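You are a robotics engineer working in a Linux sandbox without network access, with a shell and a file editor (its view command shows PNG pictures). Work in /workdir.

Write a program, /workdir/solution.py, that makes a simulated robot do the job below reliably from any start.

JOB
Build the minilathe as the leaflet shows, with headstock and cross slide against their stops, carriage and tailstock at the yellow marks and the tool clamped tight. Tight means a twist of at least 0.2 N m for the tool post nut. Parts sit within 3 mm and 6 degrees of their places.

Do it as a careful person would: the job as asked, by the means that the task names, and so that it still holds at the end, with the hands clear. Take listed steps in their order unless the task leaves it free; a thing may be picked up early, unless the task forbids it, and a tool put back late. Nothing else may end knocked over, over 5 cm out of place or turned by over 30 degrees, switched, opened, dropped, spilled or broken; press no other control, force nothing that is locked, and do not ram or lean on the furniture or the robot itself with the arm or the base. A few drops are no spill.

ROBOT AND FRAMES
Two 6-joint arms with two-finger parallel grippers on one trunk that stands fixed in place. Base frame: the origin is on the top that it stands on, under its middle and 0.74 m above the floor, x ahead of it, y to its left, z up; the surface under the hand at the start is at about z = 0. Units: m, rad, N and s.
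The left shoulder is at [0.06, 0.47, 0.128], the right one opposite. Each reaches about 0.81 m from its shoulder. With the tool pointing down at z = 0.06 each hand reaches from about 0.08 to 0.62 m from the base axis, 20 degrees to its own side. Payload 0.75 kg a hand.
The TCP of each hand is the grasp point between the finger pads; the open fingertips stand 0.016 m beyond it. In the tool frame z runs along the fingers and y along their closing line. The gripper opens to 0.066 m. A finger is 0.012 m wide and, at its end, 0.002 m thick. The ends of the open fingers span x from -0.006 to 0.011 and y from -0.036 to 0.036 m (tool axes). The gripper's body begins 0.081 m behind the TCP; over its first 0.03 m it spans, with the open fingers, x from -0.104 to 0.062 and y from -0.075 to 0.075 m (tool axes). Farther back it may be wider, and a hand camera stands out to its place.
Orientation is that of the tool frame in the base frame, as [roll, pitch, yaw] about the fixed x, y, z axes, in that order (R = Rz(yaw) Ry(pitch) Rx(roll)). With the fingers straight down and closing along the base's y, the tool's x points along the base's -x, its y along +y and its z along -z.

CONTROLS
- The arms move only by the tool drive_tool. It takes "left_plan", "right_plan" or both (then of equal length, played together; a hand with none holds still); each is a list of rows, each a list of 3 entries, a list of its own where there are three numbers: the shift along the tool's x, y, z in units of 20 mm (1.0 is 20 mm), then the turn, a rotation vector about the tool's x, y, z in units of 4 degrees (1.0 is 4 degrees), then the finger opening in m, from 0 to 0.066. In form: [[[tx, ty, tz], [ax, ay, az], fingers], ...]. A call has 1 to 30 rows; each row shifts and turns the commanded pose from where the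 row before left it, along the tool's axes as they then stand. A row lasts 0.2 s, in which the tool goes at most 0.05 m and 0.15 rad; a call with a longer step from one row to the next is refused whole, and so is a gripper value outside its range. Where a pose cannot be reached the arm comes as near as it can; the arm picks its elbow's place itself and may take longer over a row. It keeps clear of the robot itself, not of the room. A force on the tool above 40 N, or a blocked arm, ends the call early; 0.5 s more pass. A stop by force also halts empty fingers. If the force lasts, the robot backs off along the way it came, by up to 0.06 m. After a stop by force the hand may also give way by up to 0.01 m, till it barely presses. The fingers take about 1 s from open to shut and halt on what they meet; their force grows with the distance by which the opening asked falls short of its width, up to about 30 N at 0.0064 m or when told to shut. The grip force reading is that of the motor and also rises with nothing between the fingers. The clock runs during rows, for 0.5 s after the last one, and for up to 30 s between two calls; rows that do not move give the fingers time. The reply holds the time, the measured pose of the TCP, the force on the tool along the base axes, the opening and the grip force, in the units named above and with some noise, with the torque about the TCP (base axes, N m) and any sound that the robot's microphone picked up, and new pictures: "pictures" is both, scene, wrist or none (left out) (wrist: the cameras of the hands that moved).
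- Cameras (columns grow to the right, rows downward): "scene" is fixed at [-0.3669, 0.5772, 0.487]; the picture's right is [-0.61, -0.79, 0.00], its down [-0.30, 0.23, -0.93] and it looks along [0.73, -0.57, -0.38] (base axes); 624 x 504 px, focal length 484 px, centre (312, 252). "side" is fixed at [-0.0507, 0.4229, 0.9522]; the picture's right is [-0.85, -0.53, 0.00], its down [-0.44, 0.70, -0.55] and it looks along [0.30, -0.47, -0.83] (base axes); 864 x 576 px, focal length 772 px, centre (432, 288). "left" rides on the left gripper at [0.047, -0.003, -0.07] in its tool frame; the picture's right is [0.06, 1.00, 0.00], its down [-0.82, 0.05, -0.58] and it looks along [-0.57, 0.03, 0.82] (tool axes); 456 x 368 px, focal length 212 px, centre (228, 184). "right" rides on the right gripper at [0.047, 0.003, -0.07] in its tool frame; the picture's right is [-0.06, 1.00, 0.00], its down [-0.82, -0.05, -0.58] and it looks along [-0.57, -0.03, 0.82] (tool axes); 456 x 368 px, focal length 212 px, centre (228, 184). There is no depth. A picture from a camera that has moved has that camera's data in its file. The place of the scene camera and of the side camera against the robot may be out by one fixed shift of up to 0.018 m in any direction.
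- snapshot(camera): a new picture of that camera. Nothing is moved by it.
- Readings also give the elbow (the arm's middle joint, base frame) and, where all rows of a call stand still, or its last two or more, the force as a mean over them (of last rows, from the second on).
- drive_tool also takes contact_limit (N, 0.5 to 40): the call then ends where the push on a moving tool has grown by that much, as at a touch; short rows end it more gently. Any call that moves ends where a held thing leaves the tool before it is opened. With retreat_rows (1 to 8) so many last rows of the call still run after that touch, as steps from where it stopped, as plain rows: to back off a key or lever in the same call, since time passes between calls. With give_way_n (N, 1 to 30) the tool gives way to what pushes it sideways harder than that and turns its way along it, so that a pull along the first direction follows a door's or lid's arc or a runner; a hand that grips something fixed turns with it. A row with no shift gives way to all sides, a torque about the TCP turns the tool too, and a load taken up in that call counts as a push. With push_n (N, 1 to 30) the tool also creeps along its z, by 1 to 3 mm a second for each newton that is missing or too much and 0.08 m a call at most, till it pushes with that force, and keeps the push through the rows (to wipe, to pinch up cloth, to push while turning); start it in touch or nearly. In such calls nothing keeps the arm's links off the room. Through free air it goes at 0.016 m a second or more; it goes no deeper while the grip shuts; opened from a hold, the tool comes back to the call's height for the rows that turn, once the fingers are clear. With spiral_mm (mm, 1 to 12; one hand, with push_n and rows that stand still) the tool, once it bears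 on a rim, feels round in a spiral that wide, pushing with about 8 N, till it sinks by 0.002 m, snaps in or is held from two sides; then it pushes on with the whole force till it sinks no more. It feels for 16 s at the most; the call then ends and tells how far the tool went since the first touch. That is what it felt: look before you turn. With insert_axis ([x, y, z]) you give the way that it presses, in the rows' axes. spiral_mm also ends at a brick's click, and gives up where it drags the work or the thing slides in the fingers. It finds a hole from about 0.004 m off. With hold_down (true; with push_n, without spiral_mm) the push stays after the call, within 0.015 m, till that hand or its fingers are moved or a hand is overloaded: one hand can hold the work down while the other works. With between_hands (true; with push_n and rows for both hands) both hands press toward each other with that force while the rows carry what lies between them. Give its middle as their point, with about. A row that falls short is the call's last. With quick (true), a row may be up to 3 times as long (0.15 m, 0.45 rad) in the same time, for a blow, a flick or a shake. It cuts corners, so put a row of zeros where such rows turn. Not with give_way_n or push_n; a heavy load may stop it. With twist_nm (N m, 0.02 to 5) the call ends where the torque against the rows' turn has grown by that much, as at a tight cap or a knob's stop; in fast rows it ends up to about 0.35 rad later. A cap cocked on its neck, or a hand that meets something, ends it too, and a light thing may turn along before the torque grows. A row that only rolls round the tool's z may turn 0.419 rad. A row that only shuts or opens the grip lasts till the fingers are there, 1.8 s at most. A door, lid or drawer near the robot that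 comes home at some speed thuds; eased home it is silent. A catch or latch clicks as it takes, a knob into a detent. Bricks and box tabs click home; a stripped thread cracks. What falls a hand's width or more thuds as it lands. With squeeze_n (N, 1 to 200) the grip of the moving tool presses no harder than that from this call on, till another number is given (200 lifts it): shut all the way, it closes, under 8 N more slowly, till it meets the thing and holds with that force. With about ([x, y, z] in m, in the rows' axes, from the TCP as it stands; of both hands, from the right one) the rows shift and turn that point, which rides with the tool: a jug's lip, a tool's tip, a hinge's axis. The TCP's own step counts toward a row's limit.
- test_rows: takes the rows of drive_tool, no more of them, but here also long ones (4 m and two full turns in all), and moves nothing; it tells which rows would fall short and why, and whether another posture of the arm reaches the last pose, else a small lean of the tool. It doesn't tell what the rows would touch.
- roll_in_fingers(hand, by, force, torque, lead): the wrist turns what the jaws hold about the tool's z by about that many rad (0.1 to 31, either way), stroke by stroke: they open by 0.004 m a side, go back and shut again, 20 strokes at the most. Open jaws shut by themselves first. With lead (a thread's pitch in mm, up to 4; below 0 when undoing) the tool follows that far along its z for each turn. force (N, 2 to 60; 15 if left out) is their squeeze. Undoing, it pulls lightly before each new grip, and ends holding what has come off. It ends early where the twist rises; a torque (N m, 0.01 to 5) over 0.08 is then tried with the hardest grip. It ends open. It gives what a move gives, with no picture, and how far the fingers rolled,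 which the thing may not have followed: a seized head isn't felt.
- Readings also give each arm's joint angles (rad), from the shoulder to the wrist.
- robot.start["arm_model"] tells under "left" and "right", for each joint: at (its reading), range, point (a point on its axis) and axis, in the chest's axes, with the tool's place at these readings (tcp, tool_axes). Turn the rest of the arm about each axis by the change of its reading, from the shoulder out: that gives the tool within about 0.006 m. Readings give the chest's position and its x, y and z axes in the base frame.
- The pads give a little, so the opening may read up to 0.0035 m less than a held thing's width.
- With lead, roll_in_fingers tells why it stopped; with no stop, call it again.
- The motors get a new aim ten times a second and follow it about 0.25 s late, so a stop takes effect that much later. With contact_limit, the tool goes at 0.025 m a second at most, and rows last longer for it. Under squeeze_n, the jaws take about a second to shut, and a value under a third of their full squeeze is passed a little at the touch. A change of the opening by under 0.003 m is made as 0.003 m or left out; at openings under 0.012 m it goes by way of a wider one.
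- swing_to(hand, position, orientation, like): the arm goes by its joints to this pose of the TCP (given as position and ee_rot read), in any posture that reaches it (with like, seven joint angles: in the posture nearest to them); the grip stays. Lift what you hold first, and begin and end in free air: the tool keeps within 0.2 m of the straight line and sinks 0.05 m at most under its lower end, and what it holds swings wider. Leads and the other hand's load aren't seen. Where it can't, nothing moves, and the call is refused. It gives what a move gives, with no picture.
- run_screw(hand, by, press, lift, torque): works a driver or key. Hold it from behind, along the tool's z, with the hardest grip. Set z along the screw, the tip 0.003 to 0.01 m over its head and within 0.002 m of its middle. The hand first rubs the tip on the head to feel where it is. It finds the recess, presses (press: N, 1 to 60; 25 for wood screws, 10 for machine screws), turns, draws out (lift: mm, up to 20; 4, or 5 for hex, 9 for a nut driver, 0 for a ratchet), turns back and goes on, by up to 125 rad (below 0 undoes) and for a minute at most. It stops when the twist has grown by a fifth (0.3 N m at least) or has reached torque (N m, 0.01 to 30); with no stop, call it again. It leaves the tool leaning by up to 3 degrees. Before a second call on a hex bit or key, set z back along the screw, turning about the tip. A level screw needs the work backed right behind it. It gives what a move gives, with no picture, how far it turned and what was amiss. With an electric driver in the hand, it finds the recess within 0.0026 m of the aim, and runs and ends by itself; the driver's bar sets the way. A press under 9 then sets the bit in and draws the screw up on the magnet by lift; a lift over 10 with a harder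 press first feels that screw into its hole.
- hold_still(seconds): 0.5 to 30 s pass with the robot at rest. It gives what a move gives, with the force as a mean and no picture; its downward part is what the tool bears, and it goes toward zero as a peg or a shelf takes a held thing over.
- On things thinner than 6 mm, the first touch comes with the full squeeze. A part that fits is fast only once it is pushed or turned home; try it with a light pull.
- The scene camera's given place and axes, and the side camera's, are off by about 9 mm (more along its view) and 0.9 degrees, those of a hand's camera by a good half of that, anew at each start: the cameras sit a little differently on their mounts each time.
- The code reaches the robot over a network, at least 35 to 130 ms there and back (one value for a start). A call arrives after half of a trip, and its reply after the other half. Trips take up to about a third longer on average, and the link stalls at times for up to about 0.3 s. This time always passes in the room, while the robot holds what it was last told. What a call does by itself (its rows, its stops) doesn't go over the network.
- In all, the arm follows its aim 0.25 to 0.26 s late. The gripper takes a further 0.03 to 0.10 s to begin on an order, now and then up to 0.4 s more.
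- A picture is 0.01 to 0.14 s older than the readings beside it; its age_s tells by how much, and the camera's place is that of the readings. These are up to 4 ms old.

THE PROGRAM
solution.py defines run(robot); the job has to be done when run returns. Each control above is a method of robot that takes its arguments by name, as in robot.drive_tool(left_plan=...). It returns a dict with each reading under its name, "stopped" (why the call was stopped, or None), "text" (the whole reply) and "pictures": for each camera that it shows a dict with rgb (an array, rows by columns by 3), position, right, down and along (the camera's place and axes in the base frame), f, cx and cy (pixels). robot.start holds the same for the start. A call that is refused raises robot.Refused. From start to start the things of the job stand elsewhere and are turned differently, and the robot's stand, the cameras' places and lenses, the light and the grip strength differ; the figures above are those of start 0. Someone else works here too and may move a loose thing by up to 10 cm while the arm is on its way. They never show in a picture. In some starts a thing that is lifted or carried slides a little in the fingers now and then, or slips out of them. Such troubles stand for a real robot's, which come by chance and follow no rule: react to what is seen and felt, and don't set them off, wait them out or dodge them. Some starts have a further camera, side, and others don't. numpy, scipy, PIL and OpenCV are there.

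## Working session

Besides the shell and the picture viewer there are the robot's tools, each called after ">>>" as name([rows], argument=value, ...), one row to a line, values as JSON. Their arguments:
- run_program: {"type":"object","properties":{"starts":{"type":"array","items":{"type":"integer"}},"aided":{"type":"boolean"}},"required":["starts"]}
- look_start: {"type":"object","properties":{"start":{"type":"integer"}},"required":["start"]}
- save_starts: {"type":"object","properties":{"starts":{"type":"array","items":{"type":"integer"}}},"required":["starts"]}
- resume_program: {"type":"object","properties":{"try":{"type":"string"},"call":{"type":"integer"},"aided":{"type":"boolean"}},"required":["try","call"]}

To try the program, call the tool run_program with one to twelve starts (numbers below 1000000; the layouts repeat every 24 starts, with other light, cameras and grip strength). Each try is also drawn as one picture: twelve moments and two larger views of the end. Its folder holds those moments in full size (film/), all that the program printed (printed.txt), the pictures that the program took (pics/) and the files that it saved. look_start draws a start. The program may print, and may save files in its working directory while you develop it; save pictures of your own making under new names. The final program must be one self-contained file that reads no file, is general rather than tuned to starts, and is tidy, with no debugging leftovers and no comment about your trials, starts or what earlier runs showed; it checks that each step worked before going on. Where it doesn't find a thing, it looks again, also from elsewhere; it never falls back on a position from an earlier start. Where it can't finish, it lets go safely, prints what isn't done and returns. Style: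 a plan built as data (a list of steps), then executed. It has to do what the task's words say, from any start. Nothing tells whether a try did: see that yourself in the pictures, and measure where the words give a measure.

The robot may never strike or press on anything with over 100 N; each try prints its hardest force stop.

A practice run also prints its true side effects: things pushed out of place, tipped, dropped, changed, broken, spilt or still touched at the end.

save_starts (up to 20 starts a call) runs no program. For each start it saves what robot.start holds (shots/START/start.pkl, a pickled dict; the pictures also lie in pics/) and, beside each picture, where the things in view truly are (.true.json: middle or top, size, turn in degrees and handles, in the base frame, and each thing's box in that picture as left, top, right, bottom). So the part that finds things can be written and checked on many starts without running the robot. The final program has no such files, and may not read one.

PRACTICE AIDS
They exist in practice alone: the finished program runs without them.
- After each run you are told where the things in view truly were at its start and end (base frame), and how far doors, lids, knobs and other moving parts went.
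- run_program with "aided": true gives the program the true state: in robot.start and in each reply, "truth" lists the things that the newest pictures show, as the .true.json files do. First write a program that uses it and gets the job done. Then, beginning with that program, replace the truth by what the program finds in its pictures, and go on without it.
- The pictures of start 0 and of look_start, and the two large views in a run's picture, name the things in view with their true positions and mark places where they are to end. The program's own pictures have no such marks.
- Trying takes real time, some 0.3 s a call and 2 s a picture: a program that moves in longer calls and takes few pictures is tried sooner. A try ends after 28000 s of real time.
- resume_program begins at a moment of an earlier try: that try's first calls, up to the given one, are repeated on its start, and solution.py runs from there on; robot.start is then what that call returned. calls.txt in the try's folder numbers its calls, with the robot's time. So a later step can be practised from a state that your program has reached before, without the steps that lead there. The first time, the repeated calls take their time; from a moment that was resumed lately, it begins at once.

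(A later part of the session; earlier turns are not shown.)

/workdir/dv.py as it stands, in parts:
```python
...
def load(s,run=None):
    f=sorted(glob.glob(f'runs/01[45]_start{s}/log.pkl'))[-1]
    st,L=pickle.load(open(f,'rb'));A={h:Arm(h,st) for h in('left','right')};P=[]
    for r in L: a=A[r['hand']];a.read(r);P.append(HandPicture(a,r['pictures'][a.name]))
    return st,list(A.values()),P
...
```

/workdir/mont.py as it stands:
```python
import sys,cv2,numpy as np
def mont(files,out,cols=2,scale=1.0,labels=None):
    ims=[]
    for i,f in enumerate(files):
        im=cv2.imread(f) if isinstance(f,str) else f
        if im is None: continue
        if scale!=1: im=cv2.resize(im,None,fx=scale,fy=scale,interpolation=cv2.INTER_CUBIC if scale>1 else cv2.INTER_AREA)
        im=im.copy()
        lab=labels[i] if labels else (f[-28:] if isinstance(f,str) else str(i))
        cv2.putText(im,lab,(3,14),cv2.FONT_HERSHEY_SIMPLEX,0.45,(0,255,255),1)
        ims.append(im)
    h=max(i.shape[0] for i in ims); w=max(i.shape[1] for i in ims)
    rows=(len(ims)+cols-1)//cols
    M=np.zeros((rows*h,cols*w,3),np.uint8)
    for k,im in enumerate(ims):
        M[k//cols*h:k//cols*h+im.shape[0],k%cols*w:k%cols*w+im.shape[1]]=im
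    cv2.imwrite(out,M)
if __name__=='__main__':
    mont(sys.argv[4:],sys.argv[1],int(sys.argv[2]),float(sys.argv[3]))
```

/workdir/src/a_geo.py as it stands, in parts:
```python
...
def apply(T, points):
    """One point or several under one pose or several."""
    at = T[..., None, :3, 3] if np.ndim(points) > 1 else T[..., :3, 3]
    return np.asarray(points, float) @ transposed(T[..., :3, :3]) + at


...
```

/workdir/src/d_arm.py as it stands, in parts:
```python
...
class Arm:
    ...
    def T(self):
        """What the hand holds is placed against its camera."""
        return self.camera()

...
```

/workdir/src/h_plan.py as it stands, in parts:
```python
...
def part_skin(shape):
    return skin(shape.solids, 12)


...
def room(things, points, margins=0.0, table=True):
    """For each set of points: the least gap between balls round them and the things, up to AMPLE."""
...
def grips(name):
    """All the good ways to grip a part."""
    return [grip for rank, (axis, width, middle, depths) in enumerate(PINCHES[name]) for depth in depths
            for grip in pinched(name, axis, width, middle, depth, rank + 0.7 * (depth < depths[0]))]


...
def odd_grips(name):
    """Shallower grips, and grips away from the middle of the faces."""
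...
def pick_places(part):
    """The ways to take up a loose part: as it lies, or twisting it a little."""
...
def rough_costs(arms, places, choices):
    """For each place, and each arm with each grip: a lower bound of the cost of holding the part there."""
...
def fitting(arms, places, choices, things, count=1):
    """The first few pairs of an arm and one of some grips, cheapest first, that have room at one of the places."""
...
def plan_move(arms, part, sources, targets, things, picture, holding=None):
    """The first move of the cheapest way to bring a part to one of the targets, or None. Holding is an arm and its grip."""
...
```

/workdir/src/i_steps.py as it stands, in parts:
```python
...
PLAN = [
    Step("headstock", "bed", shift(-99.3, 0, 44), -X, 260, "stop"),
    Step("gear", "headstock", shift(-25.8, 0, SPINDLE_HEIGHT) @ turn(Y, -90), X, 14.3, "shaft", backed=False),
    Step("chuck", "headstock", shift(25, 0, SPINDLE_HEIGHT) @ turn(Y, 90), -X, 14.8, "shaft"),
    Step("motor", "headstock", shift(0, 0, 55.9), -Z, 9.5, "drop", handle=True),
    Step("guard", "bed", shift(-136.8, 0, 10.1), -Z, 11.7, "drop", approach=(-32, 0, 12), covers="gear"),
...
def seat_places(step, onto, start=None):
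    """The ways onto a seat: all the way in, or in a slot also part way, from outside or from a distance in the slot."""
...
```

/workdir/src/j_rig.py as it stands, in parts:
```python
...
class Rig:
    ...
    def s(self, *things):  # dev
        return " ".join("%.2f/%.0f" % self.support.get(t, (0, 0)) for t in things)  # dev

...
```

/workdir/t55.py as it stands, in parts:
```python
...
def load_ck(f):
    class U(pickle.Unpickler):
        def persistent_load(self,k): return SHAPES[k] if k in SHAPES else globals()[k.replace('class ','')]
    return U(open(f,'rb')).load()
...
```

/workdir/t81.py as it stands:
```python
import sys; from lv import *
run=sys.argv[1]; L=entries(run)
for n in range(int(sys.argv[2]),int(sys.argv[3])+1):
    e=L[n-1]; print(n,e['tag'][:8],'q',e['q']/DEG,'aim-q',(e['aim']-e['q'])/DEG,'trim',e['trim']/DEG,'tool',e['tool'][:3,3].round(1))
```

View /workdir/v/a.png

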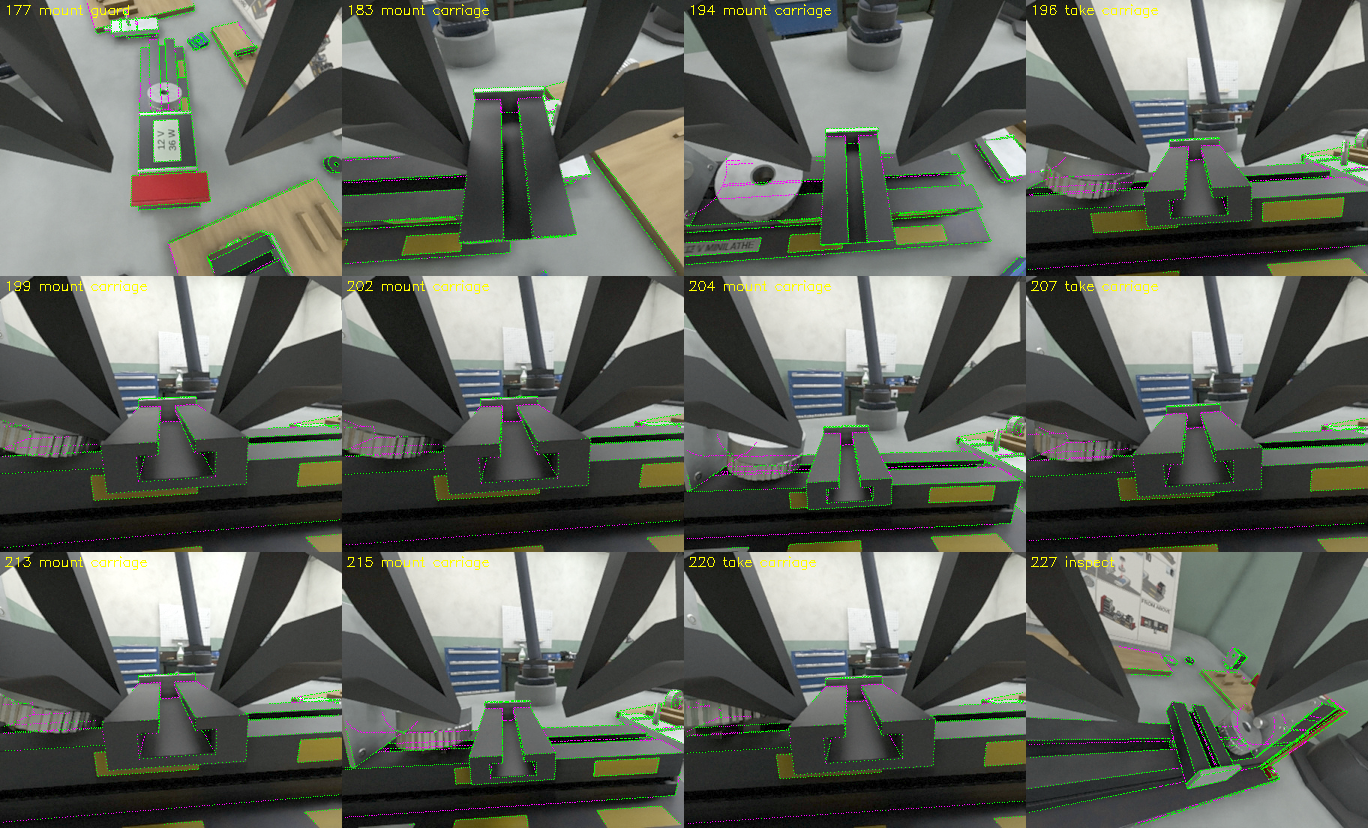

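```bash
cd /workdir && sed -n '72,108p' runs/033_start1014/notes.txt | cut -c1-170; python3 lv.py 033_start1014 116 120 124 125 126 127 128 135 138 143 148 149 -S 0.75 -c 4; cat src/j_rig.py | sed -n 1,215p
```

```text
   539 c149 p110 STEP chuck
   539 c149 p110  plan chuck right cost 7.0 shaft 0 w 47   tilt 32 34
   547 c150 p111   standoff right [-3.65 -0.3   0.07  0.38  0.13 -0.89] 0.85/88
   553 c154 p114   gripped [-1.13 -0.15 -0.46  0.11  0.    0.19] 0.90/96 width 47.6 47
   555 c156 p115   lifted [ 0.61  1.33 -3.26  0.    0.04 -0.36] 0.89/88 trim [ 0.    0.25 -0.28 -0.    0.13  0.07]
   555 c156 p115  plan chuck right cost 2.3 shaft 0 w 48   tilt 32 33
   570 c158 p116   brought [ 0.85 -0.03  0.36  0.11  0.01  0.13] 0.81/83 slip [ 0.01 -0.04 -0.09  0.18 -0.11  0.19]
   572 c159 p117     line 5.2 [ 0.57 -0.1  11.33] 0.4 0.87/94 0.89/25
   573 c160 p118     line 4.7 [ 0.42 -0.12 -0.35] 0.4 0.89/93 0.83/131
   574 c161 p119     line 1.5 [ 0.75 -0.22 -0.59] 0.2 0.89/95 0.83/130
   576 c162 p120     line 1.5 [ 0.28 -0.08 -0.54] 0.3 0.90/94 0.86/130
   577 c163 p121     push 3.0 -> 13.4 [-0.23  0.07  0.38] 0.1 0 bias [0. 0. 0.] onto [0.03 0.1  0.01] 0.91/95 0.84/124
   578 c164 p122     push 1.5 -> 12.4 [ 0.03 -0.01 -0.24] 0.1 0 bias [ 0.01 -0.   -0.09] onto [-0.    0.26  0.04] 0.92/95 0.85/126
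   580 c165 p123     push 5.7 -> 7.3 [-0.31  0.09 -0.13] 0.3 0 bias [-0.11  0.04 -0.11] onto [0.04 0.3  0.06] 0.92/95 0.82/127
   581 c166 p124     push 9.8 -> 0.5 [-0.3   0.09  0.13] 0.1 0 bias [-0.19  0.06 -0.01] onto [-0.35 -0.93  0.06] 0.90/85 0.87/130
   582 c167 p125     push 1.7 -> 0.6 [-0.42  0.12  0.27] 0.5 1 bias [-0.28  0.08  0.1 ] onto [-0.52 -1.18  0.06] 0.91/91 0.87/127
   589 c172 p127   released 0.1 [ 0.02 -0.   -0.12] 0.4 0.87/88 home [-0.4  -1.38 -0.  ]
   589 c172 p127 STEP motor
   589 c172 p127  plan motor right cost 7.5 drop 0 w 44   tilt 45 44
   596 c174 p128   standoff right [-1.98  1.17 -0.09 -0.09 -0.5  -0.7 ] 0.92/361
   604 c180 p133   gripped [-0.4  -0.32 -0.56 -0.08 -0.06  0.17] 0.91/382 width 43.7 43.6
   607 c182 p134   lifted [-0.44  0.01 -3.59 -0.21  0.46  0.11] 0.92/365 trim [ 0.    0.13  0.04  0.11 -0.12 -0.03]
   607 c182 p134  plan motor right cost 3.8 drop 0 w 44   tilt 45 45
   618 c184 p135   brought [ 1.83 -1.51  2.47 -0.99 -0.29 -0.2 ] 0.92/354 slip [-0.   -0.05  0.14  0.36 -0.01  0.01]
   620 c185 p136     top [ 1.36 -0.76  1.59 -0.54 -0.46  0.05] 0.92/354 0.00/0
   621 c186 p137     line 15.4 [ 1.76 -0.41  0.01] 0.6 0.92/357 0.00/0
   623 c187 p138     line 5.3 [0.64 0.   0.  ] 0.2 0.91/360 0.00/0
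   624 c188 p139     line 2.3 [0.58 0.36 0.01] 0.1 0.91/360 0.00/0
   626 c189 p140     push 3.8 -> 8.4 [ 0.12 -0.3  -0.  ] 0.1 0 bias [0. 0. 0.] onto [ 0.09 -0.15  0.03] 0.90/360 0.00/0
   627 c190 p141     push 1.5 -> 6.7 [-0.29 -0.86 -0.01] 0.1 0 bias [-0.12 -0.34 -0.  ] onto [ 0.13 -0.04  0.04] 0.91/358 0.00/0
   628 c191 p142     push 6.5 -> 0.4 [ 0.14 -0.34 -0.  ] 0.4 0 bias [-0.01 -0.34 -0.  ] onto [ 0.07 -0.15  0.03] 0.91/359 0.00/0
   630 c192 p143     push 1.2 -> 0.1 [ 0.12 -0.49 -0.  ] 0.5 1 bias [ 0.04 -0.4  -0.  ] onto [ 0.04 -0.24  0.02] 0.91/359 0.00/0
   631 c193 p144     steered [-0.28 -0.96 -0.  ]
   632 c194 p145     steered [-0.28 -0.96 -0.  ]
   634 c195 p146     steered [-0.3  -1.04 -0.  ]
   635 c196 p147     steered [-0.26 -0.9  -0.  ]
   645 c201 p149   released -0.6 [-0.09 -0.   -0.  ] 0.5 0.93/290 home [-0.4  -1.38 -0.  ]
from src.i_steps import *  # dev
import pickle, time  # dev
np.set_printoptions(precision=2, suppress=True, linewidth=190)  # dev


# ---------------------------------------------------------------- moving and looking

class Trouble(Exception):
    """Something didn't go as expected; the step is taken up again from how things then stand."""


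class OutOfTime(Exception):
    """The job has taken far longer than it should."""


TIME_LIMIT, TIME_TO_LET_GO = 5000, 400
# The stations of the survey: turns of the waist, and for each in turn the reaches and rolls of the hand.
SURVEY = {"right": (2, 24, 46, 68), "left": (26, 47, 68)}
SWEEPS = ((310, 165), (310, 0), (460, 80), (460, -90)), ((460, -165), (460, 0), (310, -80), (310, 90))
# Where on the table each large thing is looked for: ranges of x and y, and the greatest turn.
FIXTURES = {"leaflet": ((440, 640), (-240, 100), 12), "bed": ((60, 500), (-400, 140), 180),
            "left tray": ((180, 460), (60, 300), 24), "right tray": ((180, 460), (-560, -300), 24),
            "back tray": ((360, 560), (-340, -20), 24)}
SCENERY = ("room", "leaflet", "robot")


class Rig:
    """The robot in its world: moves the arms, takes pictures and finds things."""

    def __init__(self, robot):
        self.robot, self.world = robot, None
        self.arms = [Arm(name, robot.start) for name in SURVEY]
        self.picture, self.support, self.stirred, self.deadline = None, {}, [], robot.start["time"] + TIME_LIMIT
        self.log, self.time, self.calls, self.tag, self.truth = [], 0, 0, "", []  # dev

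    def note(self, *words):  # dev
        print(f"{self.time:6.0f} c{self.calls} p{len(self.log)}", *words, flush=True)  # dev

    def s(self, *things):  # dev
        return " ".join("%.2f/%.0f" % self.support.get(t, (0, 0)) for t in things)  # dev

    def held(self, arm):
        return next((thing for thing in self.world.things if thing.carrier is arm), None)

    def obstacles(self, *but):
        return [thing for thing in self.world.things if thing not in but and not isinstance(thing.carrier, Arm)]

    def sighted(self):
        return [thing for thing in self.obstacles() if thing.missed < LOST]

    def send(self, arm, rows, aims, look=False):
        """Has an arm follow rows that end at joint aims, and takes a picture at the end if asked to look."""
        for first in range(0, len(rows), 30):
            last = min(first + 30, len(rows))
            options = {"pictures": "wrist"} if look and last == len(rows) else {}
            try:
                reply = self.robot.drive_tool(**{arm.name + "_plan": rows[first:last]}, **options)
            except self.robot.Refused as error:
                raise Trouble(f"the {arm.name} arm refuses: {error}")
            self.keep_truth(reply.get("truth") or [])  # dev
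            self.time, self.calls = reply["time"], self.calls + 1  # dev
            arm.read(reply)
            arm.aim = aims[last - 1]
            if reply["time"] > self.deadline:
                raise OutOfTime("time is up")
            if reply["stopped"] or "out of reach" in reply["text"]:
                self.note("STOP", reply["stopped"], reply["text"][-200:].replace("\n", " "))  # dev
                arm.aim, arm.anchored, arm.stops = arm.q, False, arm.stops + 1
                raise Trouble(f"the {arm.name} arm stopped short")
            if "sound" in reply["text"] or "heard" in reply["text"]: self.note("SOUND", reply["text"][-200:].replace("\n", " "))  # dev
        self.last = dict(trim=arm.trim, aim=arm.aim, force=reply[arm.name + "_force"], truth=reply.get("truth"))  # dev
        if look:
            self.picture = HandPicture(arm, reply["pictures"][arm.name])
            self.see(self.picture)

    def drive(self, arm, postures, look=True, learn=0.4, **push):
        """Takes an arm through postures, a row or more to each, and learns a share of how far it ends off the last."""
        if not np.isfinite(postures).all():
            raise Trouble(f"the {arm.name} arm can't reach")
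        aims, lead = arm.aims(np.array(postures), **push)
        self.send(arm, *arm.rows(np.r_[aims, aims[-1:]]), look)
        arm.trim = np.clip(arm.trim + learn * np.clip(arm.q - postures[-1], -DEG, DEG) * np.abs(lead), -3 * DEG, 3 * DEG)
        return self.picture

    def roll(self, arm, angle, look=True):
        """Turns a hand about its own axis."""
        shares = np.r_[np.linspace(0, 1, int(abs(angle) / 0.25) + 2), 1]
        rows = [[[0, 0, 0], [0, 0, share * float(angle) / (4 * DEG)], arm.fingers / 1000] for share in np.diff(shares).tolist()]
        self.send(arm, rows, arm.aim + np.outer(shares[1:] * angle, np.arange(6) == 5), look)

    def doubt(self, thing, expected=FAIR_SUPPORT):
        """By how many edge marks the last picture falls short of an expected support for a thing."""
        support, length = self.support.get(thing, (0, 0))
        return (expected - support) * length

    def stir(self, thing, share, handled=False):
        """Allows for a touch having moved a thing, more so if it's itself handled, and all that carries it."""
        self.stirred = [thing] * handled + [link for link in thing.chain[handled:] if slides(link)]
        for link in thing.chain:
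            self.world.loosen(link, share / 4 if link.name == "bed" else share)

    def see(self, picture):
        """Brings the world up to date by a picture, following things that have been shifted a little."""
        if self.world:
            picture.mask_fingers()
            watched = [thing for thing in self.world.things if thing.name not in SCENERY and thing.missed < LOST]
            self.support = self.world.see(picture, watched)
            for thing in sorted(self.support, key=self.doubt, reverse=True)[:2]:
                movers = [link for link in thing.chain if link in self.stirred or isinstance(link.carrier, Arm)]
                movers = movers if mounting(thing) else [thing] * (thing.name not in CRADLES)
                before = [link.T for link in movers], self.support.get(thing, 0)  # dev
                if self.doubt(thing) > 3 and any(self.world.follow(picture, link, 1, is_possible) for link in movers):
                    self.support = self.world.see(picture, watched)
                    self.note("  followed", thing.name, np.round(before[1], 2), self.s(thing), *(gap(T, link.T) / six(1, 1) for T, link in zip(before[0], movers)))  # dev
            for thing in self.support:
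                if not mounting(thing):
                    thing.missed = max(thing.missed + self.doubt(thing, 0.25 if thing.name in CRADLES else 0.4), 0)
            self.stirred = []
        self.log.append(dict(self.last, tag=self.tag, call=self.calls, time=self.time, arm=picture.arm.name, q=picture.q, width=picture.width, T=picture.T, tool=picture.arm.tool(), calibration=picture.arm.calibration, mount=picture.arm.mount, f=picture.f, jpg=cv2.imencode(".jpg", picture.rgb, [cv2.IMWRITE_JPEG_QUALITY, 96, cv2.IMWRITE_JPEG_SAMPLING_FACTOR, cv2.IMWRITE_JPEG_SAMPLING_FACTOR_444])[1], things=[(t.name, t.T, getattr(t.carrier, "name", None), self.support.get(t)) for t in self.world.things] if self.world else []))  # dev

    def measure(self, thing, trials, pictures):
        """Moves a thing to the one of some poses that pictures bear out clearly better, if any. Returns how well they do."""
        others, start, frame = self.obstacles(thing), thing.local, thing.local @ inv(thing.T)
        pictures = [picture for picture in pictures if picture.may_show(thing)]

        def worth(T):
            thing.local = frame @ T
            return sum(e.length * (e.support() - 0.45) for e in fit(thing, pictures, others, [1], 0.3 * thing.play))

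        worths = np.array([worth(T) for T in (thing.T, *trials)])
        thing.local = start
        if worths.max() > worths[0] + TELLTALE:
            self.note("  measured", thing.name, worths.round())  # dev
            self.world.put(thing, trials[worths.argmax() - 1], thing.play, thing.carrier)
            for picture in pictures:
                self.see(picture)
        return worths.max()

    def anchor(self, arm):
        """Makes the robot's own aim for an arm the one that is kept here."""
        T = arm.frames(arm.aim)[0]
        with suppress(self.robot.Refused):
            arm.read(self.robot.swing_to(hand=arm.name, position=(T[:3, 3] / 1000).tolist(),
                                         orientation=Rotation.from_matrix(T[:3, :3]).as_euler("xyz").tolist()))
            arm.anchored = True
            self.calls += 1  # dev

    def go(self, arm, goal, look=True):
        """Moves an arm round the things to a posture, slowly where it comes near them; the other arm waits aside."""
        if not np.isfinite(goal).all():
            raise Trouble(f"the {arm.name} arm can't reach")
        for other in self.arms:
            if other is not arm and norm(other.q - other.parked) > 8 * DEG and goal is not arm.parked:
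                self.go(other, other.parked, look=False)
        found = route(arm, goal, self.obstacles(), self.held(arm))
        if not found:
            raise Trouble(f"the {arm.name} arm has no free way")
        postures, gaps = np.r_[[arm.q], found[0]], found[1]
        pace = np.minimum(np.clip(gaps / AMPLE, 0.3, 0.95), top_pace(postures[1:])) / min(1 + arm.stops, 3)
        rows = np.r_[0, np.cumsum(duration(arm, postures[:-1], postures[1:]) / pace)]
        times = np.r_[np.arange(0.5, rows[-1] - 0.8), max(rows[-1] - 0.3, 0), rows[-1]]
        postures = np.transpose([np.interp(times, rows, joint) for joint in postures.T])
        arm.trim = arm.trim * np.exp(-norm(goal - arm.q) / (400 * DEG))
        picture = self.drive(arm, postures, look and arm.anchored, learn=0.25)
        arm.stops = 0
        if not arm.anchored:
            self.anchor(arm)
            picture = self.drive(arm, [goal], look)
        return picture

    def shift_to(self, arm, T, look=True, **options):
        """Moves the tool straight to a nearby pose."""
        start = arm.tool()
        change = gap(start, T)
        count = int(max(norm(change[:3]) / 9, norm(change[3:]) / (3 * DEG))) + 1
        tools = nudge(start, np.outer(np.arange(1, count + 1) / count, change))
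        return self.drive(arm, arm.solve(tools, slack=SLACK), look, **options)

    def set_fingers(self, arm, opening, look=False):
        arm.fingers = float(min(opening, OPEN))
        self.send(arm, [[[0, 0, 0], [0, 0, 0], arm.fingers / 1000]], [arm.aim], look)

    def look(self, arm):
        self.set_fingers(arm, arm.fingers, look=True)

    def get_clear(self, arm):
        """Takes an empty hand just far enough away that nothing is between its fingers or beside them."""
        tool = arm.tool()
        tools = np.r_[tool @ pose(np.outer((20, 40, 70, 100), -Z)), moved(tool, np.outer((40, 80, 140), Z))]
        postures = np.array([q for q in (arm.q, *arm.solve(tools), arm.parked) if np.isfinite(q[0])])
        gaps = np.min([arm_room(arm, postures, opening, self.obstacles()) for opening in np.linspace(0, OPEN, 5)], 0)
        first = np.minimum(gaps, 7).argmax()
        if first:
            self.go(arm, postures[first])

    def open_to(self, arm, opening):
        """Sets the fingers of an empty hand, in free air."""
        if abs(min(opening, OPEN) - arm.fingers) > 1:
            self.get_clear(arm)
            self.set_fingers(arm, opening)

    def survey(self, arms, aside=0):
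        """Pictures of the whole table from well above it."""
        pictures = []
        for arm in arms:
            self.open_to(arm, OPEN)
            for n, waist in enumerate(SURVEY[arm.name]):
                for reach, roll in SWEEPS[(n + bool(aside)) % 2]:
                    goal = arm.station(waist + aside, reach, roll)
                    with suppress(Trouble):
                        pictures.append(self.go(arm, goal) if self.world else self.drive(arm, [goal]))
            self.go(arm, arm.parked, look=False) if self.world else self.drive(arm, [arm.parked], look=False)
        return pictures

    def explore(self):
```

View /workdir/v/a.png

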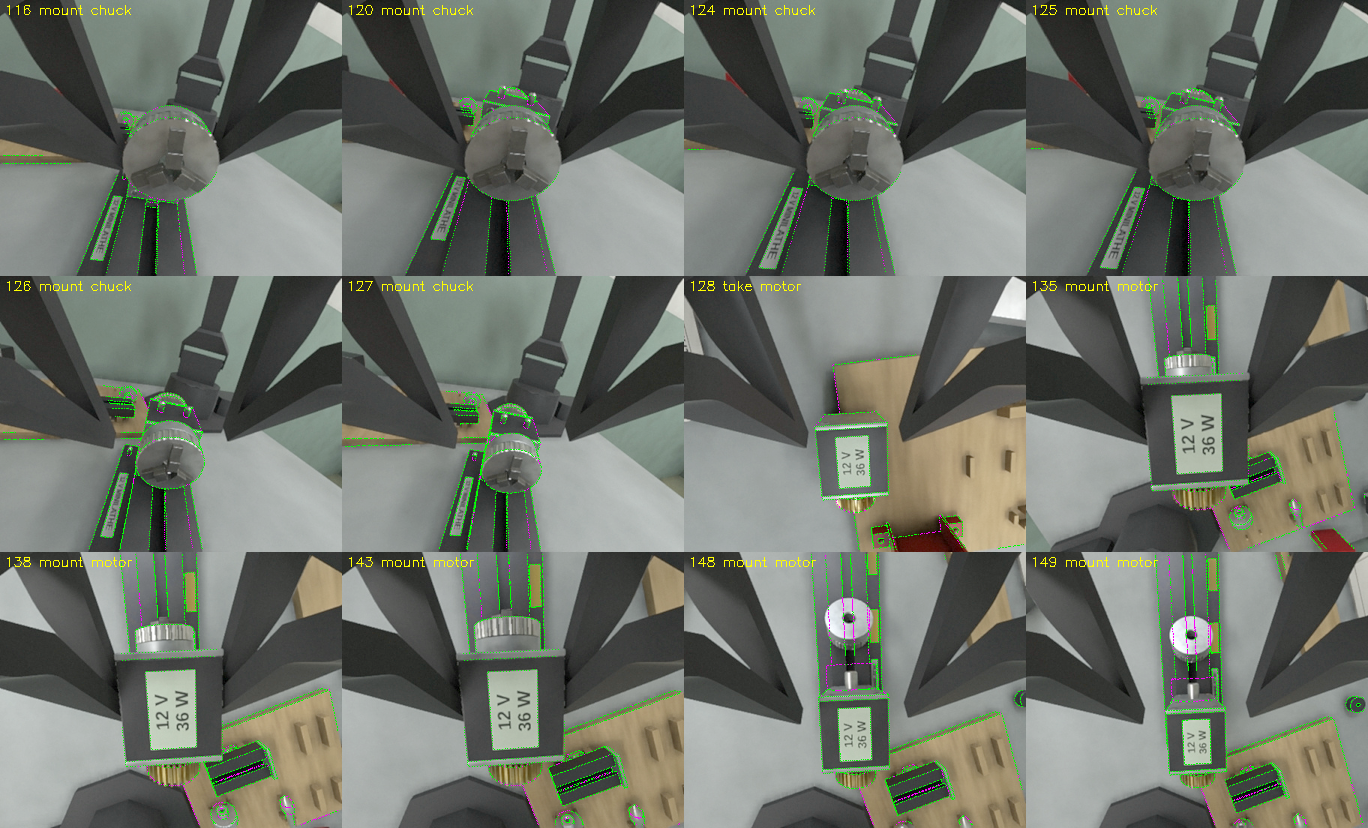

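```bash
cd /workdir && python3 lv.py 033_start1014 143 144 145 146 147 148 -S 0.75 -c 6; python3 t81.py 033_start1014 141 150 | cut -c1-200; sed -n '190,202p' runs/033_start1014/calls.txt | cut -c1-250; grep -h -B1 -A0 "SOUND" runs/033_*/notes.txt | cut -c1-200 | head; grep -h "steered" runs/033_*/notes.txt | cut -c1-70 | awk '{printf "%s %s %s %s %s %s| ", $2,$5,$6,$7,$8,$9} END {print ""}' | fold -w 200
```

```text
141 mount mo q [ 62.59  12.85 103.12  -9.9  108.32 -11.17] aim-q [ 0.05 -0.39 -0.33  0.08  0.62  0.33] trim [-0.08  0.28 -0.05 -0.19  0.14 -0.07] tool [ 203.9 -254.4  132.4]
142 mount mo q [ 62.55  13.39 103.63  -9.79 107.18 -11.11] aim-q [-0.05 -0.36 -0.21  0.02  0.63  0.39] trim [-0.08  0.28 -0.05 -0.19  0.14 -0.07] tool [ 204.2 -254.   126.1]
143 mount mo q [ 62.68  13.37 103.74  -9.93 107.09 -10.98] aim-q [ 0.15 -0.36  0.06 -0.07  0.57  0.38] trim [-0.08  0.28 -0.05 -0.19  0.14 -0.07] tool [ 204.  -254.2  125.8]
144 mount mo q [ 62.65  12.95 104.07 -10.04 106.72 -11.11] aim-q [-0.07 -1.55 -0.14 -0.02  0.77  0.18] trim [-0.08  0.28 -0.05 -0.19  0.14 -0.07] tool [ 204.  -254.9  126. ]
145 mount mo q [ 62.66  12.25 104.53 -10.04 106.01 -11.39] aim-q [-0.13 -1.38 -0.08 -0.14  1.04  0.11] trim [-0.08  0.28 -0.05 -0.19  0.14 -0.07] tool [ 203.9 -255.3  126.4]
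146 mount mo q [ 62.69  11.64 104.91  -9.99 105.42 -11.39] aim-q [-0.18 -1.62  0.22 -0.22  0.84 -0.19] trim [-0.08  0.28 -0.05 -0.19  0.14 -0.07] tool [ 203.6 -255.6  126.9]
147 mount mo q [ 62.72  10.66 105.53  -9.99 104.5  -11.38] aim-q [-0.21 -1.44  0.26 -0.18  1.08 -0.2 ] trim [-0.08  0.28 -0.05 -0.19  0.14 -0.07] tool [ 203.4 -256.1  127.6]
148 mount mo q [ 63.34  12.69  96.33  -9.74 111.21 -12.09] aim-q [ 0.43 -0.22 -1.1   0.05  0.79  0.07] trim [-0.16  0.22  0.06 -0.16 -0.06 -0.08] tool [ 210.7 -231.   157. ]
149 mount mo q [ 63.66  13.83  91.29  -9.7  114.95 -12.29] aim-q [ 0.38 -0.01 -0.39  0.15  0.33  0.37] trim [-0.21  0.16  0.16 -0.16 -0.24 -0.15] tool [ 213.9 -219.6  173.7]
150 take gua q [-10.25 -11.14 127.83 -51.72  62.11 104.48] aim-q [ 0.05  0.58 -0.27 -0.65 -0.27  0.29] trim [ 0.01 -0.06  0.06 -0.06 -0.03  0.09] tool [326.7 281.5 155.6]
190 626.9 s drive_tool
191 628.2 s drive_tool
192 629.6 s drive_tool
193 631.0 s drive_tool
194 632.3 s drive_tool
195 633.6 s drive_tool
196 634.8 s drive_tool
197 636.1 s drive_tool
198 637.6 s drive_tool
199 638.8 s drive_tool
200 640.5 s drive_tool
201 644.8 s drive_tool
202 648.6 s drive_tool
c365 [3.39 1.04 0.03]  | c366 [0.15 0.87 0. ] | c447 [ 0.01 -0.89 0. ]| c649 [ 0.22 -1.2 -0. ]| c650 [ 0.44 -0.44 -0. ]| c385 [ 3.82 -1.3 -0. ]| c386 [-0. -0.59 -0. ] | c467 [ 0.4 -1.48 -0. ]| c468 [ 
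0.59 -1.09 -0. ]| c469 [ 0.34 0.98 -0. ]| c470 [ 0.22 1.33 -0. ]| c675 [ 0.37 1.99 -0. ]| c676 [ 0.43 1.8 -0. ]| c677 [ 0.5 1.38 -0.01] | c678 [ 0.42 1.37 -0. ]| c437 [ 3.19 3.92 -0.03] | c438 [ 2.39 
3.47 -0.03] | c439 [ 2.19 3.68 -0.03] | c440 [ 1.7 3.37 -0.03] | c544 [ 0.43 -1.07 0. ]| c545 [ 0.63 -1.16 0. ]| c546 [0.71 0.56 0.01]  | c547 [0.41 0.76 0. ] | c193 [-0.28 -0.96 -0. ] | c194 [-0.28 -
0.96 -0. ] | c195 [-0.3 -1.04 -0. ] | c196 [-0.26 -0.9 -0. ] | c518 [-2.05 -0.29 -0.01]  | c519 [-0.34 0.18 -0. ] | c544 [-1.65 1.44 -0.01]  | c545 [-0.3 0.41 -0. ] | c452 [2.46 2.2 0.01]  | c453 [-1.
83 -4.58 0. ] | c454 [-2.15 -3.53 0. ] | c455 [-1.56 -2.44 0. ] | c474 [ 1.05 0.54 -0. ]| c475 [ 0.57 -0.14 -0. ]| c493 [-0.12 -1.51 -0.01]  | c494 [ 0.05 -0.98 -0.01] | c495 [ 0.44 0.68 -0. ]| c411 [
 1.69 3.42 -0.02] | c412 [ 1.34 2.91 -0.02] | c413 [ 1.06 2.92 -0.02] | c414 [ 0.66 2.94 -0.01] | c487 [ 1.1 0.87 -0. ]| c488 [ 0.63 0.88 -0. ]| c489 [0. 0.72 0. ] | c458 [ 0.76 1.44 -0. ]| c459 [ 0.4
6 1.23 -0. ]| c460 [ 0.2 0.87 -0. ]| c584 [ 1.41 -0.61 0.01] | c585 [ 1.15 -0.62 0. ]| c586 [ 0.62 -0.26 0. ]| c215 [ 0.04 -1.37 0. ]| c216 [ 0.04 -1.37 0. ]| c217 [ 0.05 -1.66 0. ]| c218 [ 0.06 -1.84
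 0. ]| c550 [-0.62 0.48 0. ] | c426 [ 3.1 3.63 -0.04] | c427 [ 2.77 2.94 -0.03] | c428 [ 2.49 2.87 -0.03] | c429 [ 2.05 2.53 -0.03] | c397 [ 0.62 4.11 -0. ]| c398 [ 0.51 3.56 -0. ]| c399 [ 0.47 3.98 -
0. ]| c400 [ 0.41 4.11 -0. ]| c411 [ 0.55 2.72 -0.01] | c412 [ 0.61 2.56 -0.02] | c413 [ 0.49 2.27 -0.02] | c414 [ 0.55 2.26 -0.02] | c476 [ 0.82 -0.86 -0.04] | c477 [ 0.47 -0.72 -0.02] | c682 [-0.01 
-1.09 -0. ] | c683 [ 0.17 -0.21 0. ]| 
```

View /workdir/v/a.png

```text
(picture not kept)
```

```bash
cd /workdir && cat t55.py | head -50; cat t60.py | head -40; sed -n '/^PINCHES/,/^WEIGHTS/p' src/b_parts.py; grep -n '"tailstock"' src/b_parts.py
```

```text
# compare explored worlds with the truth
import sys,glob,json,re
from lv import *
NAMES={'lathe bed':'bed','headstock':'headstock','motor unit':'motor','carriage':'carriage','cross slide':'slide','tool post':'post','clamp ring':'ring','tailstock':'tailstock','end stop':'stop','turning tool':'tool','tail centre':'centre','gear guard':'guard','spindle gear':'gear','lathe chuck':'chuck','handwheel':'wheel'}
def truth(s):
    T={}
    for f in glob.glob(f'/workdir/shots/{s%24}/pics/*.true.json'):
        for t in json.load(open(f))['things']:
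            if t['name'] in NAMES: T[t['name'],round(t['centre'][1],2)]=(NAMES[t['name']],np.array(t['centre'])*1000,t['yaw'],t['tilt'])
    return list(T.values())
def first_ck(run): return min(glob.glob(f'runs/{run}/ck*.pkl'),key=lambda f:int(re.search(r'ck(\d+)',f)[1]))
def load_ck(f):
    class U(pickle.Unpickler):
        def persistent_load(self,k): return SHAPES[k] if k in SHAPES else globals()[k.replace('class ','')]
    return U(open(f,'rb')).load()
if __name__=='__main__':
  for d in sorted(glob.glob(f'runs/{sys.argv[1]}_*'),key=lambda s:int(s.split('start')[1])):
    run=d[5:]; s=int(run.split('start')[1]); W=load_ck(first_ck(run))['world']; msg=f'{s}:'
    for n,c,yaw,tilt in truth(s):
        t=min((t for t in W.things if t.name==n),key=lambda t:norm(t.middle-c),default=None)
        if t is None: msg+=f' {n}:NONE'; continue
        tl=np.degrees(np.arccos(np.clip(t.T[2,2],-1,1))); yw=(np.degrees(np.arctan2(t.T[1,0],t.T[0,0]))-yaw+180)%360-180; dd=norm(t.middle-c)
        rnd=n in('chuck','gear','wheel','centre','ring','tool','guard')
        if dd>11 or (abs(tl-tilt)>4 and not rnd) or (not rnd and abs(t.T[2,0])<0.8 and abs(yw)>6 and not(n=='stop' and abs(yw)>174)): msg+=f' {n}(d{dd:.0f} y{yw:.0f} t{tl:.0f}/{tilt})'
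    if not any(t.name=='nut' for t in W.things): msg+=' nut:NONE'
    print(msg)
# offline planning of the whole job on an explored layout
import sys,glob,time
from t55 import *
def scene(s):
    ck=[d for d in glob.glob(f'runs/02[689]_start{s}')+glob.glob(f'runs/03*_start{s}') if glob.glob(d+'/ck*.pkl')]
    ref=load_ck(first_ck('028_start10'))
    if ck:
        S=load_ck(first_ck(sorted(ck)[-1][5:])); return S['arms'],S['world'].things,S['picture']
    import dv
    A,P,W=pickle.load(open(f'/tmp/w{s}.pkl','rb'))
    things=[Thing(t.name,SHAPES.get(t.name,t.shape),t.T) for t in W.things]+[Thing(k,SHAPES[k],T) for k,T in pickle.load(open(f'/tmp/found{s}.pkl','rb'))]
    things=[t for t in things if t.name not in('room','robot')]+[t for t in ref['world'].things if t.name in('room','robot')]
    return ref['arms'],things,ref['picture']
def tilt(T): return np.degrees(np.arccos(-T[2,2]))
if __name__=='__main__':
  for s in map(int,sys.argv[1:]):
    A,things,pic=scene(s)
    for t,(n,T) in zip(things,pickle.load(open(f'/tmp/room{s}.pkl','rb'))): t.local=T
    bed=[t for t in things if t.name=='bed'][0]
    msg=f'{s} bed({bed.T[0,3]:.0f},{bed.T[1,3]:.0f},{np.degrees(np.arctan2(bed.T[1,0],bed.T[0,0])):.0f}):';t0=time.time();STATS.clear()
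    for st in PLAN:
        onto=[t for t in things if t.name==st.onto]
        free=[t for t in things if t.name==st.part and not t.carrier]
        if not free or not onto:
            msg+=f' {st.part}:NONE'
            if onto: things.append(Thing(st.part,SHAPES[st.part],st.seat,onto[0]))
            continue
        onto=onto[0];part=min(free,key=lambda thing: norm(thing.middle - apply(onto.T, st.seat[:3, 3])));oth=[t for t in things if t is not part];msg+=f' {st.part[:4]}[';start=None
        for k in range(5):
            src=pick_places(part) if start is None else [Place(part.T[None],PICK_GAP,0,'slot')]
            tg=seat_places(st,onto,start)
            if k==0:
                near=[(room([t],apply(tg[0].path,part_skin(part.shape)),table=False).min(),t.name) for t in oth if t.name in PINCHES and not t.carrier];b=[n for d,n in near if d<4]
                if b: msg+=f'BLOCK{b}'
            m=plan_move(A,part,src,tg,oth,pic)
            if m is None: msg+='FAIL';break
            msg+='~'*bool(m.source.askew)+'*'*(m.grip not in grips(part.name))+f'{m.arm.name[0].upper()}{tilt(m.source.path[-1]@m.grip.T):.0f}>{tilt(m.target.path[-1]@m.grip.T):.0f}'+(f'c{m.cost:.0f}' if m.cost>12 else '')+' '
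            part.local=m.target.path[-1]
            if m.target.kind!='rest':
                start=m.target.short
PINCHES = {
    "headstock": [(Y, 45.4, (0, 0, 32), (9,)), (X, 49.6, (0, 0, 16), (9,)), (Y, 45.4, (13, 0, 44), (6,))],
    "tailstock": [(Y, 45.4, (0, 0, 32), (9,)), (X, 43.6, (0, 0, 18), (9,))],
    "motor": [(Y, 43.6, (-2, 0, 22), (9,)), (Z, 39.5, (-2, 0, 19.8), (9,))],
    "carriage": [(X, 43.7, (0, 0, 8), (5.5, 2)), (Z, 27.1, (0, 0, 2.2), (9,))],
    "slide": [(X, 35.4, (0, 8, 4.8), (3, 0.5)), (X, 35.4, (0, 24, 4.8), (3, 0.5)), (Y, 5.7, (0, -12, 26), (7,))],
    "guard": [(Y, 54.4, (0.8, 0, 105), (7, 3)), (Y, 54.4, (0.8, 0, 75), (7, 3))],
    "gear": [(Y, 42, (0, 0, 9.7), (8, 3))],
    "wheel": [(Y, 35, (0, 0, 10.5), (8, 3))],
    "chuck": [(Y, 47, (0, 0, 12), (8, 3))],
    "centre": [(Y, 15.8, (0, 0, 35.5), (6, 3))],
    "post": [(Y, 29.8, (2, 0, 5), (3, 0.5)), (X, 35.8, (0, 0, 4.5), (2.7, 0.5))],
    "tool": [(X, 7.6, (0, -21.5, 3.8), (3, 1.5)), (Z, 7.6, (0, -10, 3.8), (2,))],
    "ring": [(Y, 31.8, (0, 0, 3.8), (7, 2.2))],
    "nut": [(Y, 25.4, (0, 0, 8.6), (6.5, 2.2))],
    "stop": [(Y, 45.6, (0, 0, 25), (8, 2)), (X, 13.6, (0, 0, 28), (6,)), (Z, 41.6, (0, 0, 20.8), (4.5, 1))],
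}
# The axes that may point up when a part is set down on the table, best first.
RESTS = {
    "headstock": [Z, Y, -Y], "tailstock": [Z, X, Y, -Y], "motor": [Z, -X, Y, -Y], "carriage": [Z, -Y], "slide": [Z],
    "guard": [Z, X], "gear": [X, -Z], "wheel": [X, -Z], "chuck": [X, Z], "centre": [X], "post": [Z, -X, Y, -Y],
    "tool": [Z, X, -X], "ring": [Z], "nut": [Z, X], "stop": [Z, X, -X, Y, -Y],
}
# The weights of the heavier parts, N.
WEIGHTS = {"headstock": 2.5, "motor": 2.3, "tailstock": 2.2, "chuck": 1.2, "slide": 0.8, "carriage": 0.5, "guard": 0.5}
62:    "tailstock": Shape(
101:    "tailstock": [(Y, 45.4, (0, 0, 32), (9,)), (X, 43.6, (0, 0, 18), (9,))],
118:    "headstock": [Z, Y, -Y], "tailstock": [Z, X, Y, -Y], "motor": [Z, -X, Y, -Y], "carriage": [Z, -Y], "slide": [Z],
123:WEIGHTS = {"headstock": 2.5, "motor": 2.3, "tailstock": 2.2, "chuck": 1.2, "slide": 0.8, "carriage": 0.5, "guard": 0.5}
```

```bash
cd /workdir && sed -n 62,68p src/b_parts.py && cat > t89.py <<'E'
from t55 import *
import time
S=load_ck('runs/033_start1017/ck493.pkl'); A=S['arms']; W=S['world']; pic=S['picture']
part=[t for t in W.things if t.name=='tailstock'][0]; oth=[t for t in W.things if t is not part]
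print(part.T.round(2), part.middle)
for t in oth:
    d=room([t],apply(part.T,part_skin(part.shape)),table=False).min()
    if d<30: print('near',t.name,d)
st=[s for s in PLAN if s.part=='tailstock'][0]; onto=[t for t in oth if t.name=='bed'][0]
src=pick_places(part); tg=seat_places(st,onto)
for name,ch in (('grips',grips('tailstock')),('odd',odd_grips('tailstock'))):
    r=rough_costs(A,src,ch); print(name,len(ch),'finite',np.isfinite(r).sum(),'fit src',len(fitting(A,src,ch,oth,20)),'fit tgt',len(fitting(A,tg,ch,oth,20)))
    for a,g in fitting(A,src,ch,oth,6): print('  ',a.name,g.T[:3,1].round(1),g.T[:3,2].round(2),g.T[:3,3].round(0),(part.T@g.T)[:3,2].round(2))
t0=time.time(); m=plan_move(A,part,src,tg,oth,pic); print(m and (m.arm.name,m.cost,m.target.kind),time.time()-t0)
E
OMP_NUM_THREADS=1 python3 t89.py
```

```text
    "tailstock": Shape(
        *housing(19.2, 22.7, 55.5, (24.7, 30.5)), *tee_foot("x", -19.4, 19.4),
        rod("metal", "x", (21.8, 36.4), 2.85, (0, SPINDLE_HEIGHT)), bore("x", -21.8, 5.15, (0, SPINDLE_HEIGHT))),
    "motor": Shape(
        *housing(22.2, 21.8, 39.5, (16.6, 22.3)), rod("brass", "x", (-40.6, -30.5), 15.3, (0, 18.9)),
        box("label", 17.1, 10.1, (39.5, 39.6)), *(bore("z", 0, 3, (0, side * 12.1)) for side in SIDES)),
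    "carriage": Shape(*tee_slot("y", (-39.7, 36.2), 21.85, 0, 15.7), box("metal", 21.85, (36.2, 39.7), (0, 21.7)),
[[   0.11    0.93    0.35  412.59]
 [  -0.34    0.37   -0.87 -576.17]
 [  -0.93   -0.02    0.36   22.5 ]
 [   0.      0.      0.      1.  ]] [ 421.11 -597.74   23.55]
near right tray 11.598158139049843
near room 4.032750067262555
grips 82 finite 18 fit src 3 fit tgt 15
   right [ 0. -1.  0.] [1. 0. 0.] [-7.  0. 29.] [ 0.11 -0.34 -0.93]
   right [ 0. -1.  0.] [0.97 0.   0.26] [-6.  0. 28.] [ 0.2  -0.55 -0.81]
   right [0. 1. 0.] [0.87 0.   0.5 ] [-7.  0. 31.] [ 0.27 -0.73 -0.63]
odd 898 finite 207 fit src 20 fit tgt 20
   right [ 0. -1.  0.] [1. 0. 0.] [-9.  0. 29.] [ 0.11 -0.34 -0.93]
   right [ 0. -1.  0.] [1. 0. 0.] [-7.  0. 20.] [ 0.11 -0.34 -0.93]
   right [ 0. -1.  0.] [1. 0. 0.] [-16.   0.  29.] [ 0.11 -0.34 -0.93]
   right [ 0. -1.  0.] [1. 0. 0.] [ 2.  0. 29.] [ 0.11 -0.34 -0.93]
   right [ 0. -1.  0.] [0.97 0.   0.26] [-8.  0. 27.] [ 0.2  -0.55 -0.81]
   right [ 0. -1.  0.] [0.97 0.   0.26] [-6.  0. 19.] [ 0.2  -0.55 -0.81]
None 0.9432291984558105
```

```bash
cd /workdir && cat > t90.py <<'E'
import pickle,glob,sys
for d in sorted(glob.glob('runs/033_*')):
    f=open(d+'/log.pkl','rb'); acc={}; out=[]
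    while True:
        try: e=pickle.load(f)
        except EOFError: break
        for k,(name,T,c,s) in enumerate(e['things']):
            key=(name,c)
            if c and c not in('left','right') and 'tray' not in c and s:
                acc[key]=max(acc.get(key,0)+(0.25-s[0])*s[1],0)
                if acc[key]>20: out.append(f"{name}@{e['n']}"); acc[key]=0
    print(d[-4:],out[:14])
E
OMP_NUM_THREADS=1 python3 t90.py
```

```text
1008 []
1009 []
1010 []
1011 ['tailstock@454']
1014 ['chuck@313', 'chuck@318', 'chuck@323', 'chuck@328', 'chuck@332', 'chuck@336', 'chuck@340', 'chuck@343']
1016 []
1017 []
1020 []
1024 []
1026 []
1027 []
1029 []
```

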